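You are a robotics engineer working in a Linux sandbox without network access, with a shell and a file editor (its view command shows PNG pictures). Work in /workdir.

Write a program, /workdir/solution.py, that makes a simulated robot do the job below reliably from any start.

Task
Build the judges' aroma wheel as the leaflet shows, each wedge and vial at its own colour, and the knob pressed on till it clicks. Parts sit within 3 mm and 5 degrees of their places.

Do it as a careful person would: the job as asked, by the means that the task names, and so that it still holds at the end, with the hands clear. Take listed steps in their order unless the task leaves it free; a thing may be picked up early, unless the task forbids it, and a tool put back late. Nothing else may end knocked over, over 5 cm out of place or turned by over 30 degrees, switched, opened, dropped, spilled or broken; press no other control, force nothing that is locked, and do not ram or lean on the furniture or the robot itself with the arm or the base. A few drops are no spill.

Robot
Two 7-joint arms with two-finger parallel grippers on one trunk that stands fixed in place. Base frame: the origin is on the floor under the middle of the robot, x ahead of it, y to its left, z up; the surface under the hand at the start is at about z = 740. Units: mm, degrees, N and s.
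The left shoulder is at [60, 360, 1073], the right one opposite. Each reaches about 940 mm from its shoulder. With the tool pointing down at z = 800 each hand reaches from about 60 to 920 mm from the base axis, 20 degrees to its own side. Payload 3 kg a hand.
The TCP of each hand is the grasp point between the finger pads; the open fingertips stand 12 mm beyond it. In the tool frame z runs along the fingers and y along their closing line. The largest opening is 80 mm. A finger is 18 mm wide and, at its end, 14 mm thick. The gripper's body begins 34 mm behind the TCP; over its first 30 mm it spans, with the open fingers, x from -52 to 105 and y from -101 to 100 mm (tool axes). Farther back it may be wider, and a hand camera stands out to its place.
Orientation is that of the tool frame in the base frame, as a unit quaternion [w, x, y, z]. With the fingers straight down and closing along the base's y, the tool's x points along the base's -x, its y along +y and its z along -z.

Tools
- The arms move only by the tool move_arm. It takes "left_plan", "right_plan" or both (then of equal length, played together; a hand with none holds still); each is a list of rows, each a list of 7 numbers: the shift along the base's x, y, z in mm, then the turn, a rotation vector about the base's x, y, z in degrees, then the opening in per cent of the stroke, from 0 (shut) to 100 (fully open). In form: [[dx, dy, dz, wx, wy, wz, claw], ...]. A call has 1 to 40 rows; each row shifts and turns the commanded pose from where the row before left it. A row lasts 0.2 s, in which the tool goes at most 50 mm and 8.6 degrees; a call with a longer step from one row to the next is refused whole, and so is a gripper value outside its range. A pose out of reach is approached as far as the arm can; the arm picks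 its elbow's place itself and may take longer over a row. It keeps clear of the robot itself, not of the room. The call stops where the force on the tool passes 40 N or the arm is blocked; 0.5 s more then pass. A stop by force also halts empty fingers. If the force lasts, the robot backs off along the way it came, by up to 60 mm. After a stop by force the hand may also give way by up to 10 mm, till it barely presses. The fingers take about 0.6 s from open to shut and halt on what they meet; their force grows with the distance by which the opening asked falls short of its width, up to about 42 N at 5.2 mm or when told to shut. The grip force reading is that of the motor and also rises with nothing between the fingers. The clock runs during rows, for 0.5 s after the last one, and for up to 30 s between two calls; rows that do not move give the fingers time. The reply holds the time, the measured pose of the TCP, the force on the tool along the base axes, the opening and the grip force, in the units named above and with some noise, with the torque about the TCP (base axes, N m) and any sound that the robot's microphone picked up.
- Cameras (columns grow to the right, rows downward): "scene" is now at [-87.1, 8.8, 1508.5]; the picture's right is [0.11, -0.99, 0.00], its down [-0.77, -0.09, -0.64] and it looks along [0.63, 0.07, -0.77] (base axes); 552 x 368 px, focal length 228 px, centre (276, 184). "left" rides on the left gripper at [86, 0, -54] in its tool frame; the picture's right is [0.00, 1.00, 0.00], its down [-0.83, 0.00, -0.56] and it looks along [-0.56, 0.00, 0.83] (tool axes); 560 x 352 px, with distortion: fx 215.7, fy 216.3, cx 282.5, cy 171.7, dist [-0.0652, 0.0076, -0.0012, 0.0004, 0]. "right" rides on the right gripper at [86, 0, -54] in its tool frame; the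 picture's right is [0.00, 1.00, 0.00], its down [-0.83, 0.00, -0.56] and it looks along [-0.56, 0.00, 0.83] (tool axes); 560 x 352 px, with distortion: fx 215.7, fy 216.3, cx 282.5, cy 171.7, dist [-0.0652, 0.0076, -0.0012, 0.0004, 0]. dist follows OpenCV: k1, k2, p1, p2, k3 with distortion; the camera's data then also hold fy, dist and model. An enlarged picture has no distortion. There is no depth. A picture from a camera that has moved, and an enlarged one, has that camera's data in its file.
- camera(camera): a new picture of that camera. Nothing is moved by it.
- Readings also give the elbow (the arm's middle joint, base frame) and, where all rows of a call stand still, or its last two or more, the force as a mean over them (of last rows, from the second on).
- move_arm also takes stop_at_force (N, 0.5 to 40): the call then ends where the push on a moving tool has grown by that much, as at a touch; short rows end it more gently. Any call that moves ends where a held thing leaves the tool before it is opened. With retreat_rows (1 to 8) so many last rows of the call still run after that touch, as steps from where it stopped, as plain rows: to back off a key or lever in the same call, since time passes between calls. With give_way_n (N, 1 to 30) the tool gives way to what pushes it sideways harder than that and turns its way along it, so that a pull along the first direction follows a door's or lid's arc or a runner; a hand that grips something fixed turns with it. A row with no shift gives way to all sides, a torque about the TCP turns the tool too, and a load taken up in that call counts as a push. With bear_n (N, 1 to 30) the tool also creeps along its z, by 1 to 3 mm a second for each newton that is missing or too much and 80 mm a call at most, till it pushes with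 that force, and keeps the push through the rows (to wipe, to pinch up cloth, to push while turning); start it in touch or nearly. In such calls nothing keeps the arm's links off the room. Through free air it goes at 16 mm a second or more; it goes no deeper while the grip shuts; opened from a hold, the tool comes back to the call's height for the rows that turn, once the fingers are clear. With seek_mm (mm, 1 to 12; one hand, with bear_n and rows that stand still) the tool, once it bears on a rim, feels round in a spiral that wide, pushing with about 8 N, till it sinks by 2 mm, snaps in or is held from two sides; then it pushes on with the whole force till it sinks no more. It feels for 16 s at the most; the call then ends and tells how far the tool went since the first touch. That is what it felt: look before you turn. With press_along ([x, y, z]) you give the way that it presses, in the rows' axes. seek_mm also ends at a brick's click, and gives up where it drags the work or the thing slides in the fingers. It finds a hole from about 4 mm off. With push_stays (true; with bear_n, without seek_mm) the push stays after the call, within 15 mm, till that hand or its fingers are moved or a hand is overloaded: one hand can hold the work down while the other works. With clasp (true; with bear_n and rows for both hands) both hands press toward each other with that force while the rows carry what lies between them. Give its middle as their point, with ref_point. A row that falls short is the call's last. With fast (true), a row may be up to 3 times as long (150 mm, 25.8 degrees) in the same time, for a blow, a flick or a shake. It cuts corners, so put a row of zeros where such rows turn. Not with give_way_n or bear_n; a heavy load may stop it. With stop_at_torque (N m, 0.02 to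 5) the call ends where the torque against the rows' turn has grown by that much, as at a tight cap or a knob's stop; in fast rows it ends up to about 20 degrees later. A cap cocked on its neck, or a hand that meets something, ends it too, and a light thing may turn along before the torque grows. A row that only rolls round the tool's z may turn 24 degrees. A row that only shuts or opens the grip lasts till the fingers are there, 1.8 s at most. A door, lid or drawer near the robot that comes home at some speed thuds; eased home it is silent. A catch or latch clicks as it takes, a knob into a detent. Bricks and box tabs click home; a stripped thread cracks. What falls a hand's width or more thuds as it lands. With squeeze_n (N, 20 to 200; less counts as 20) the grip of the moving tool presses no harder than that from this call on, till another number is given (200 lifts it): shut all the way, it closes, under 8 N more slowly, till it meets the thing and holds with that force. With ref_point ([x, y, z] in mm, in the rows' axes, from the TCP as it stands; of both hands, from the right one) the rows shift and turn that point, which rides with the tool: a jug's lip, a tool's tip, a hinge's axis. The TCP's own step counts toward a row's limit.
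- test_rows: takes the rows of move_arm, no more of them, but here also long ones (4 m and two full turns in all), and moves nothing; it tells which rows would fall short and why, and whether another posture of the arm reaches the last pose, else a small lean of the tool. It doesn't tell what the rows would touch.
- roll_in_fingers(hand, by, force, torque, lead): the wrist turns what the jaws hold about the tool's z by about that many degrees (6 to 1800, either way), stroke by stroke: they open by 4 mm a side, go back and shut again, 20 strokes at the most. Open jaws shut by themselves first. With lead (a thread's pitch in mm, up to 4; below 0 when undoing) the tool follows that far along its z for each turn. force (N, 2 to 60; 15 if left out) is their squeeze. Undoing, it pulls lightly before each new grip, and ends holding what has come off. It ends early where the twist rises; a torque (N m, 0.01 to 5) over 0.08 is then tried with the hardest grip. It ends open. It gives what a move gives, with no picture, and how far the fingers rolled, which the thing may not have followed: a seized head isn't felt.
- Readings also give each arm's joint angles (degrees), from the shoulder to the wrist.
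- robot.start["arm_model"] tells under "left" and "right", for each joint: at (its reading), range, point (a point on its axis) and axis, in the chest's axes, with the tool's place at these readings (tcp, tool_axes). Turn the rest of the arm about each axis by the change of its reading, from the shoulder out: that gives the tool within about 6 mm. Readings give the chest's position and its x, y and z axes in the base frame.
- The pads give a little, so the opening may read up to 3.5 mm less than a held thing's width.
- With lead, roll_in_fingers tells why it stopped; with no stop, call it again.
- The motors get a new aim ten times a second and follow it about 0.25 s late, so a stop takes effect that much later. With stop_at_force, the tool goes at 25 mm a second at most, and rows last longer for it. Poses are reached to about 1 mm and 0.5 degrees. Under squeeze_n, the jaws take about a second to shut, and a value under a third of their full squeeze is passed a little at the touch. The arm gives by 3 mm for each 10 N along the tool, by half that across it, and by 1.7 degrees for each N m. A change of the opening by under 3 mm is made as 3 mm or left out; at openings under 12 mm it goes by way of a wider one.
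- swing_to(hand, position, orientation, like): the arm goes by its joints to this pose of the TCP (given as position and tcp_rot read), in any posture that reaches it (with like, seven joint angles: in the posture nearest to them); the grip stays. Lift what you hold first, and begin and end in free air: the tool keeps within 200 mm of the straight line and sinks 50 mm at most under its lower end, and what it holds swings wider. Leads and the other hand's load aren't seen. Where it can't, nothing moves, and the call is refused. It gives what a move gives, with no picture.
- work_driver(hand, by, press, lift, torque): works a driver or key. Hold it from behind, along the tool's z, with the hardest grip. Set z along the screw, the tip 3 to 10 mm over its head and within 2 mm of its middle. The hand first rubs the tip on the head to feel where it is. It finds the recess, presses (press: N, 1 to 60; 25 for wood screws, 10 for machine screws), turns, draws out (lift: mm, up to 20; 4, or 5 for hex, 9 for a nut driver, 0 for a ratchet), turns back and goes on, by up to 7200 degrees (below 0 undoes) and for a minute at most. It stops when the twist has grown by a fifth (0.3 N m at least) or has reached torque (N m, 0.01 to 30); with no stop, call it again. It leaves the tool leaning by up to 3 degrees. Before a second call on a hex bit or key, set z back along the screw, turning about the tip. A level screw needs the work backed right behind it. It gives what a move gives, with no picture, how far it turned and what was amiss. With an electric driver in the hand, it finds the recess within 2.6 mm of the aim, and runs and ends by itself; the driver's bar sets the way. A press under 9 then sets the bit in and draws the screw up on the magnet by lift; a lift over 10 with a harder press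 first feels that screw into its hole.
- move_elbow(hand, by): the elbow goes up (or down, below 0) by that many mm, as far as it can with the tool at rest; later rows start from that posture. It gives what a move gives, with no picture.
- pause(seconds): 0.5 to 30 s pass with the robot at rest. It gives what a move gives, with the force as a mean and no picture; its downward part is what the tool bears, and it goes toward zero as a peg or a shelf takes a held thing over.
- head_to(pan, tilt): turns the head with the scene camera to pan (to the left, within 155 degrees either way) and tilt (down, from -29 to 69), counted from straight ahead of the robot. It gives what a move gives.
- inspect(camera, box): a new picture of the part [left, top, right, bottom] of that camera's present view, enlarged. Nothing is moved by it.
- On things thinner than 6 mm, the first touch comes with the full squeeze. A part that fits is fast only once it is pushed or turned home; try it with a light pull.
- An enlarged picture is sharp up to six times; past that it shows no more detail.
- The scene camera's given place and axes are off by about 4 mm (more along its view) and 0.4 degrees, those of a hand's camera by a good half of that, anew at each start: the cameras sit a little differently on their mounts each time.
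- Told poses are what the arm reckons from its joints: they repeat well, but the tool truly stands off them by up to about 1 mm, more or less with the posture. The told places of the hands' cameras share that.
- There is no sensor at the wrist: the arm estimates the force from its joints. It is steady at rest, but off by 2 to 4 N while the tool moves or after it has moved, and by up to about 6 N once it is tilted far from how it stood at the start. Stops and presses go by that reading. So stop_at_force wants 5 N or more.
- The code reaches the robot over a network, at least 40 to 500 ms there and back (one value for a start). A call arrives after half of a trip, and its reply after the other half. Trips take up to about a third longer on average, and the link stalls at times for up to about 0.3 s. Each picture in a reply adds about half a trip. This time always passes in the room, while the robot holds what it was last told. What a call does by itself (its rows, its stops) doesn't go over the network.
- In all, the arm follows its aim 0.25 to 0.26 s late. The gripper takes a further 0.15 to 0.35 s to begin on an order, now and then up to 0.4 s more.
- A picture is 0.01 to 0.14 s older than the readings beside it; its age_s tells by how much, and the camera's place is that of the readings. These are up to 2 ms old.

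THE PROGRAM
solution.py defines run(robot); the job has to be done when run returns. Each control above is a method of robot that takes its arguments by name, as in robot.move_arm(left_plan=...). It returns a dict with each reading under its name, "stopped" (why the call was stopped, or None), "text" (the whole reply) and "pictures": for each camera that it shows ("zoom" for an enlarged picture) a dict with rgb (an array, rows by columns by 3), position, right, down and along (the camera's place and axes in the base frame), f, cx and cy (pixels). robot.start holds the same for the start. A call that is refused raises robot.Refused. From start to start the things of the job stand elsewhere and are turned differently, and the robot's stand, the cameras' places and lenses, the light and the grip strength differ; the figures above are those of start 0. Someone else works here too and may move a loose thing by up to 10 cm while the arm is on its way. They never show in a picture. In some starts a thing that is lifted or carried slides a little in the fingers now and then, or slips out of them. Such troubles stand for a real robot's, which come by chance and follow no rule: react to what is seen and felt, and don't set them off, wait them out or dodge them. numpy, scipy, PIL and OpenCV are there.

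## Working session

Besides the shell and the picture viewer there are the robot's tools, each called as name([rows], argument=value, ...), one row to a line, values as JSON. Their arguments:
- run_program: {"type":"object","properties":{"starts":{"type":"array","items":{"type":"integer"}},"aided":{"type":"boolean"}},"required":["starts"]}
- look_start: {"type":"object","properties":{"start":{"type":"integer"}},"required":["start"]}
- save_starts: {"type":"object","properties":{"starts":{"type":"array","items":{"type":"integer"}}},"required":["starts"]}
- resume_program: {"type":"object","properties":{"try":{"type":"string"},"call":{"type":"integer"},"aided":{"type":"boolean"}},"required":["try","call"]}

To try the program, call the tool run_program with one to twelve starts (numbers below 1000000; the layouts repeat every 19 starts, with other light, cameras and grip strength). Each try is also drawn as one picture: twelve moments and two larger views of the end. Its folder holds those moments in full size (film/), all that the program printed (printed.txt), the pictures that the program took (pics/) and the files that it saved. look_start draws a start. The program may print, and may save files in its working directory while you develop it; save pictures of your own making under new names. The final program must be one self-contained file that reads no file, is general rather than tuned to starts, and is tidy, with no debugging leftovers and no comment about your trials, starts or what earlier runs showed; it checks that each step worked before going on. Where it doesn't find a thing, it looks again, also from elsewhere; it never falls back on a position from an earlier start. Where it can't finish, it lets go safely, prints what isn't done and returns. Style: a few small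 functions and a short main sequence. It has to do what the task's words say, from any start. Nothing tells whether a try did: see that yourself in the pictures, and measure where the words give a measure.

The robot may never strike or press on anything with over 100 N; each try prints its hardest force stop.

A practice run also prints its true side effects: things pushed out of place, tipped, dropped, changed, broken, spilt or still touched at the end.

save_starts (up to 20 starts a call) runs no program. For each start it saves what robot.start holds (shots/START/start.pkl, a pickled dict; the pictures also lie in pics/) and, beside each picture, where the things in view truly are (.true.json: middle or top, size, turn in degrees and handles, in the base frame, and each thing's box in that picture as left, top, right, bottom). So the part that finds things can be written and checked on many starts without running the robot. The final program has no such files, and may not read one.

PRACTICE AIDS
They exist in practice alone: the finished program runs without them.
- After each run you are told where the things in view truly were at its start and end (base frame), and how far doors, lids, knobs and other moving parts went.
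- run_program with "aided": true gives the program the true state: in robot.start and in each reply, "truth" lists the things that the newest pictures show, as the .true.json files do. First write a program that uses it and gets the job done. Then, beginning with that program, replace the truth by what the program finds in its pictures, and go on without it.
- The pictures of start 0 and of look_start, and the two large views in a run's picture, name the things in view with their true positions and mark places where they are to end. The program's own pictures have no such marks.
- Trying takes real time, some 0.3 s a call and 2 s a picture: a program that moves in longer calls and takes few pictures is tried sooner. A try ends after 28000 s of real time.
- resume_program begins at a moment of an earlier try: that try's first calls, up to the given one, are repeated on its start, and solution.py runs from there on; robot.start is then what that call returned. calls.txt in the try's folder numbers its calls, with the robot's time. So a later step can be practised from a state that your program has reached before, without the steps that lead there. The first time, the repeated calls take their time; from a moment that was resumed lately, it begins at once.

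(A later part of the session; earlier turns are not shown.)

View /tmp/m.png

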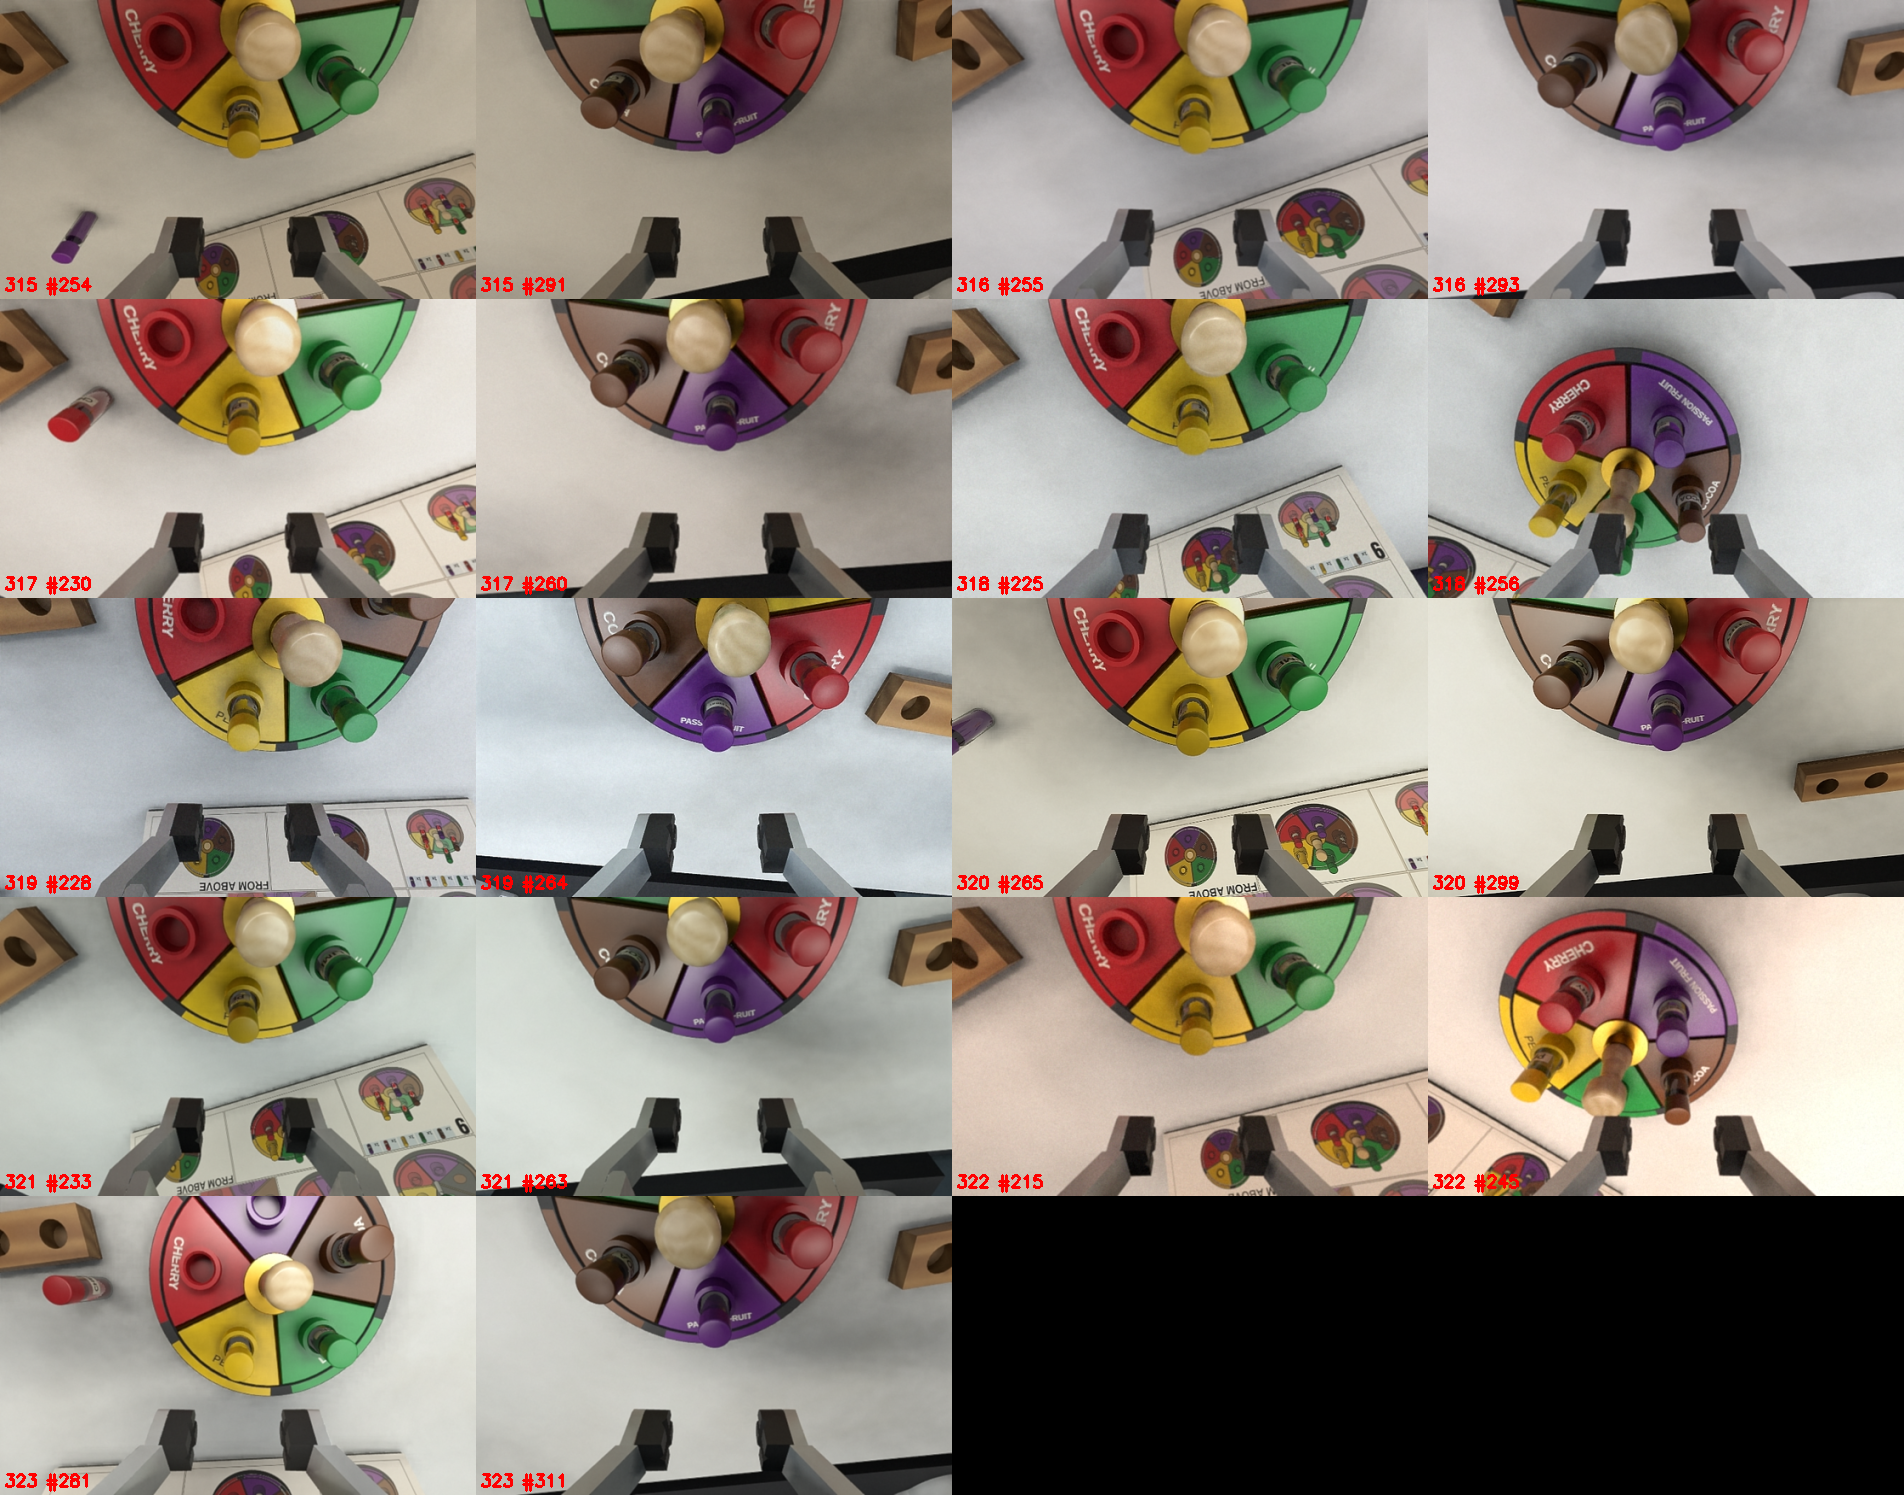

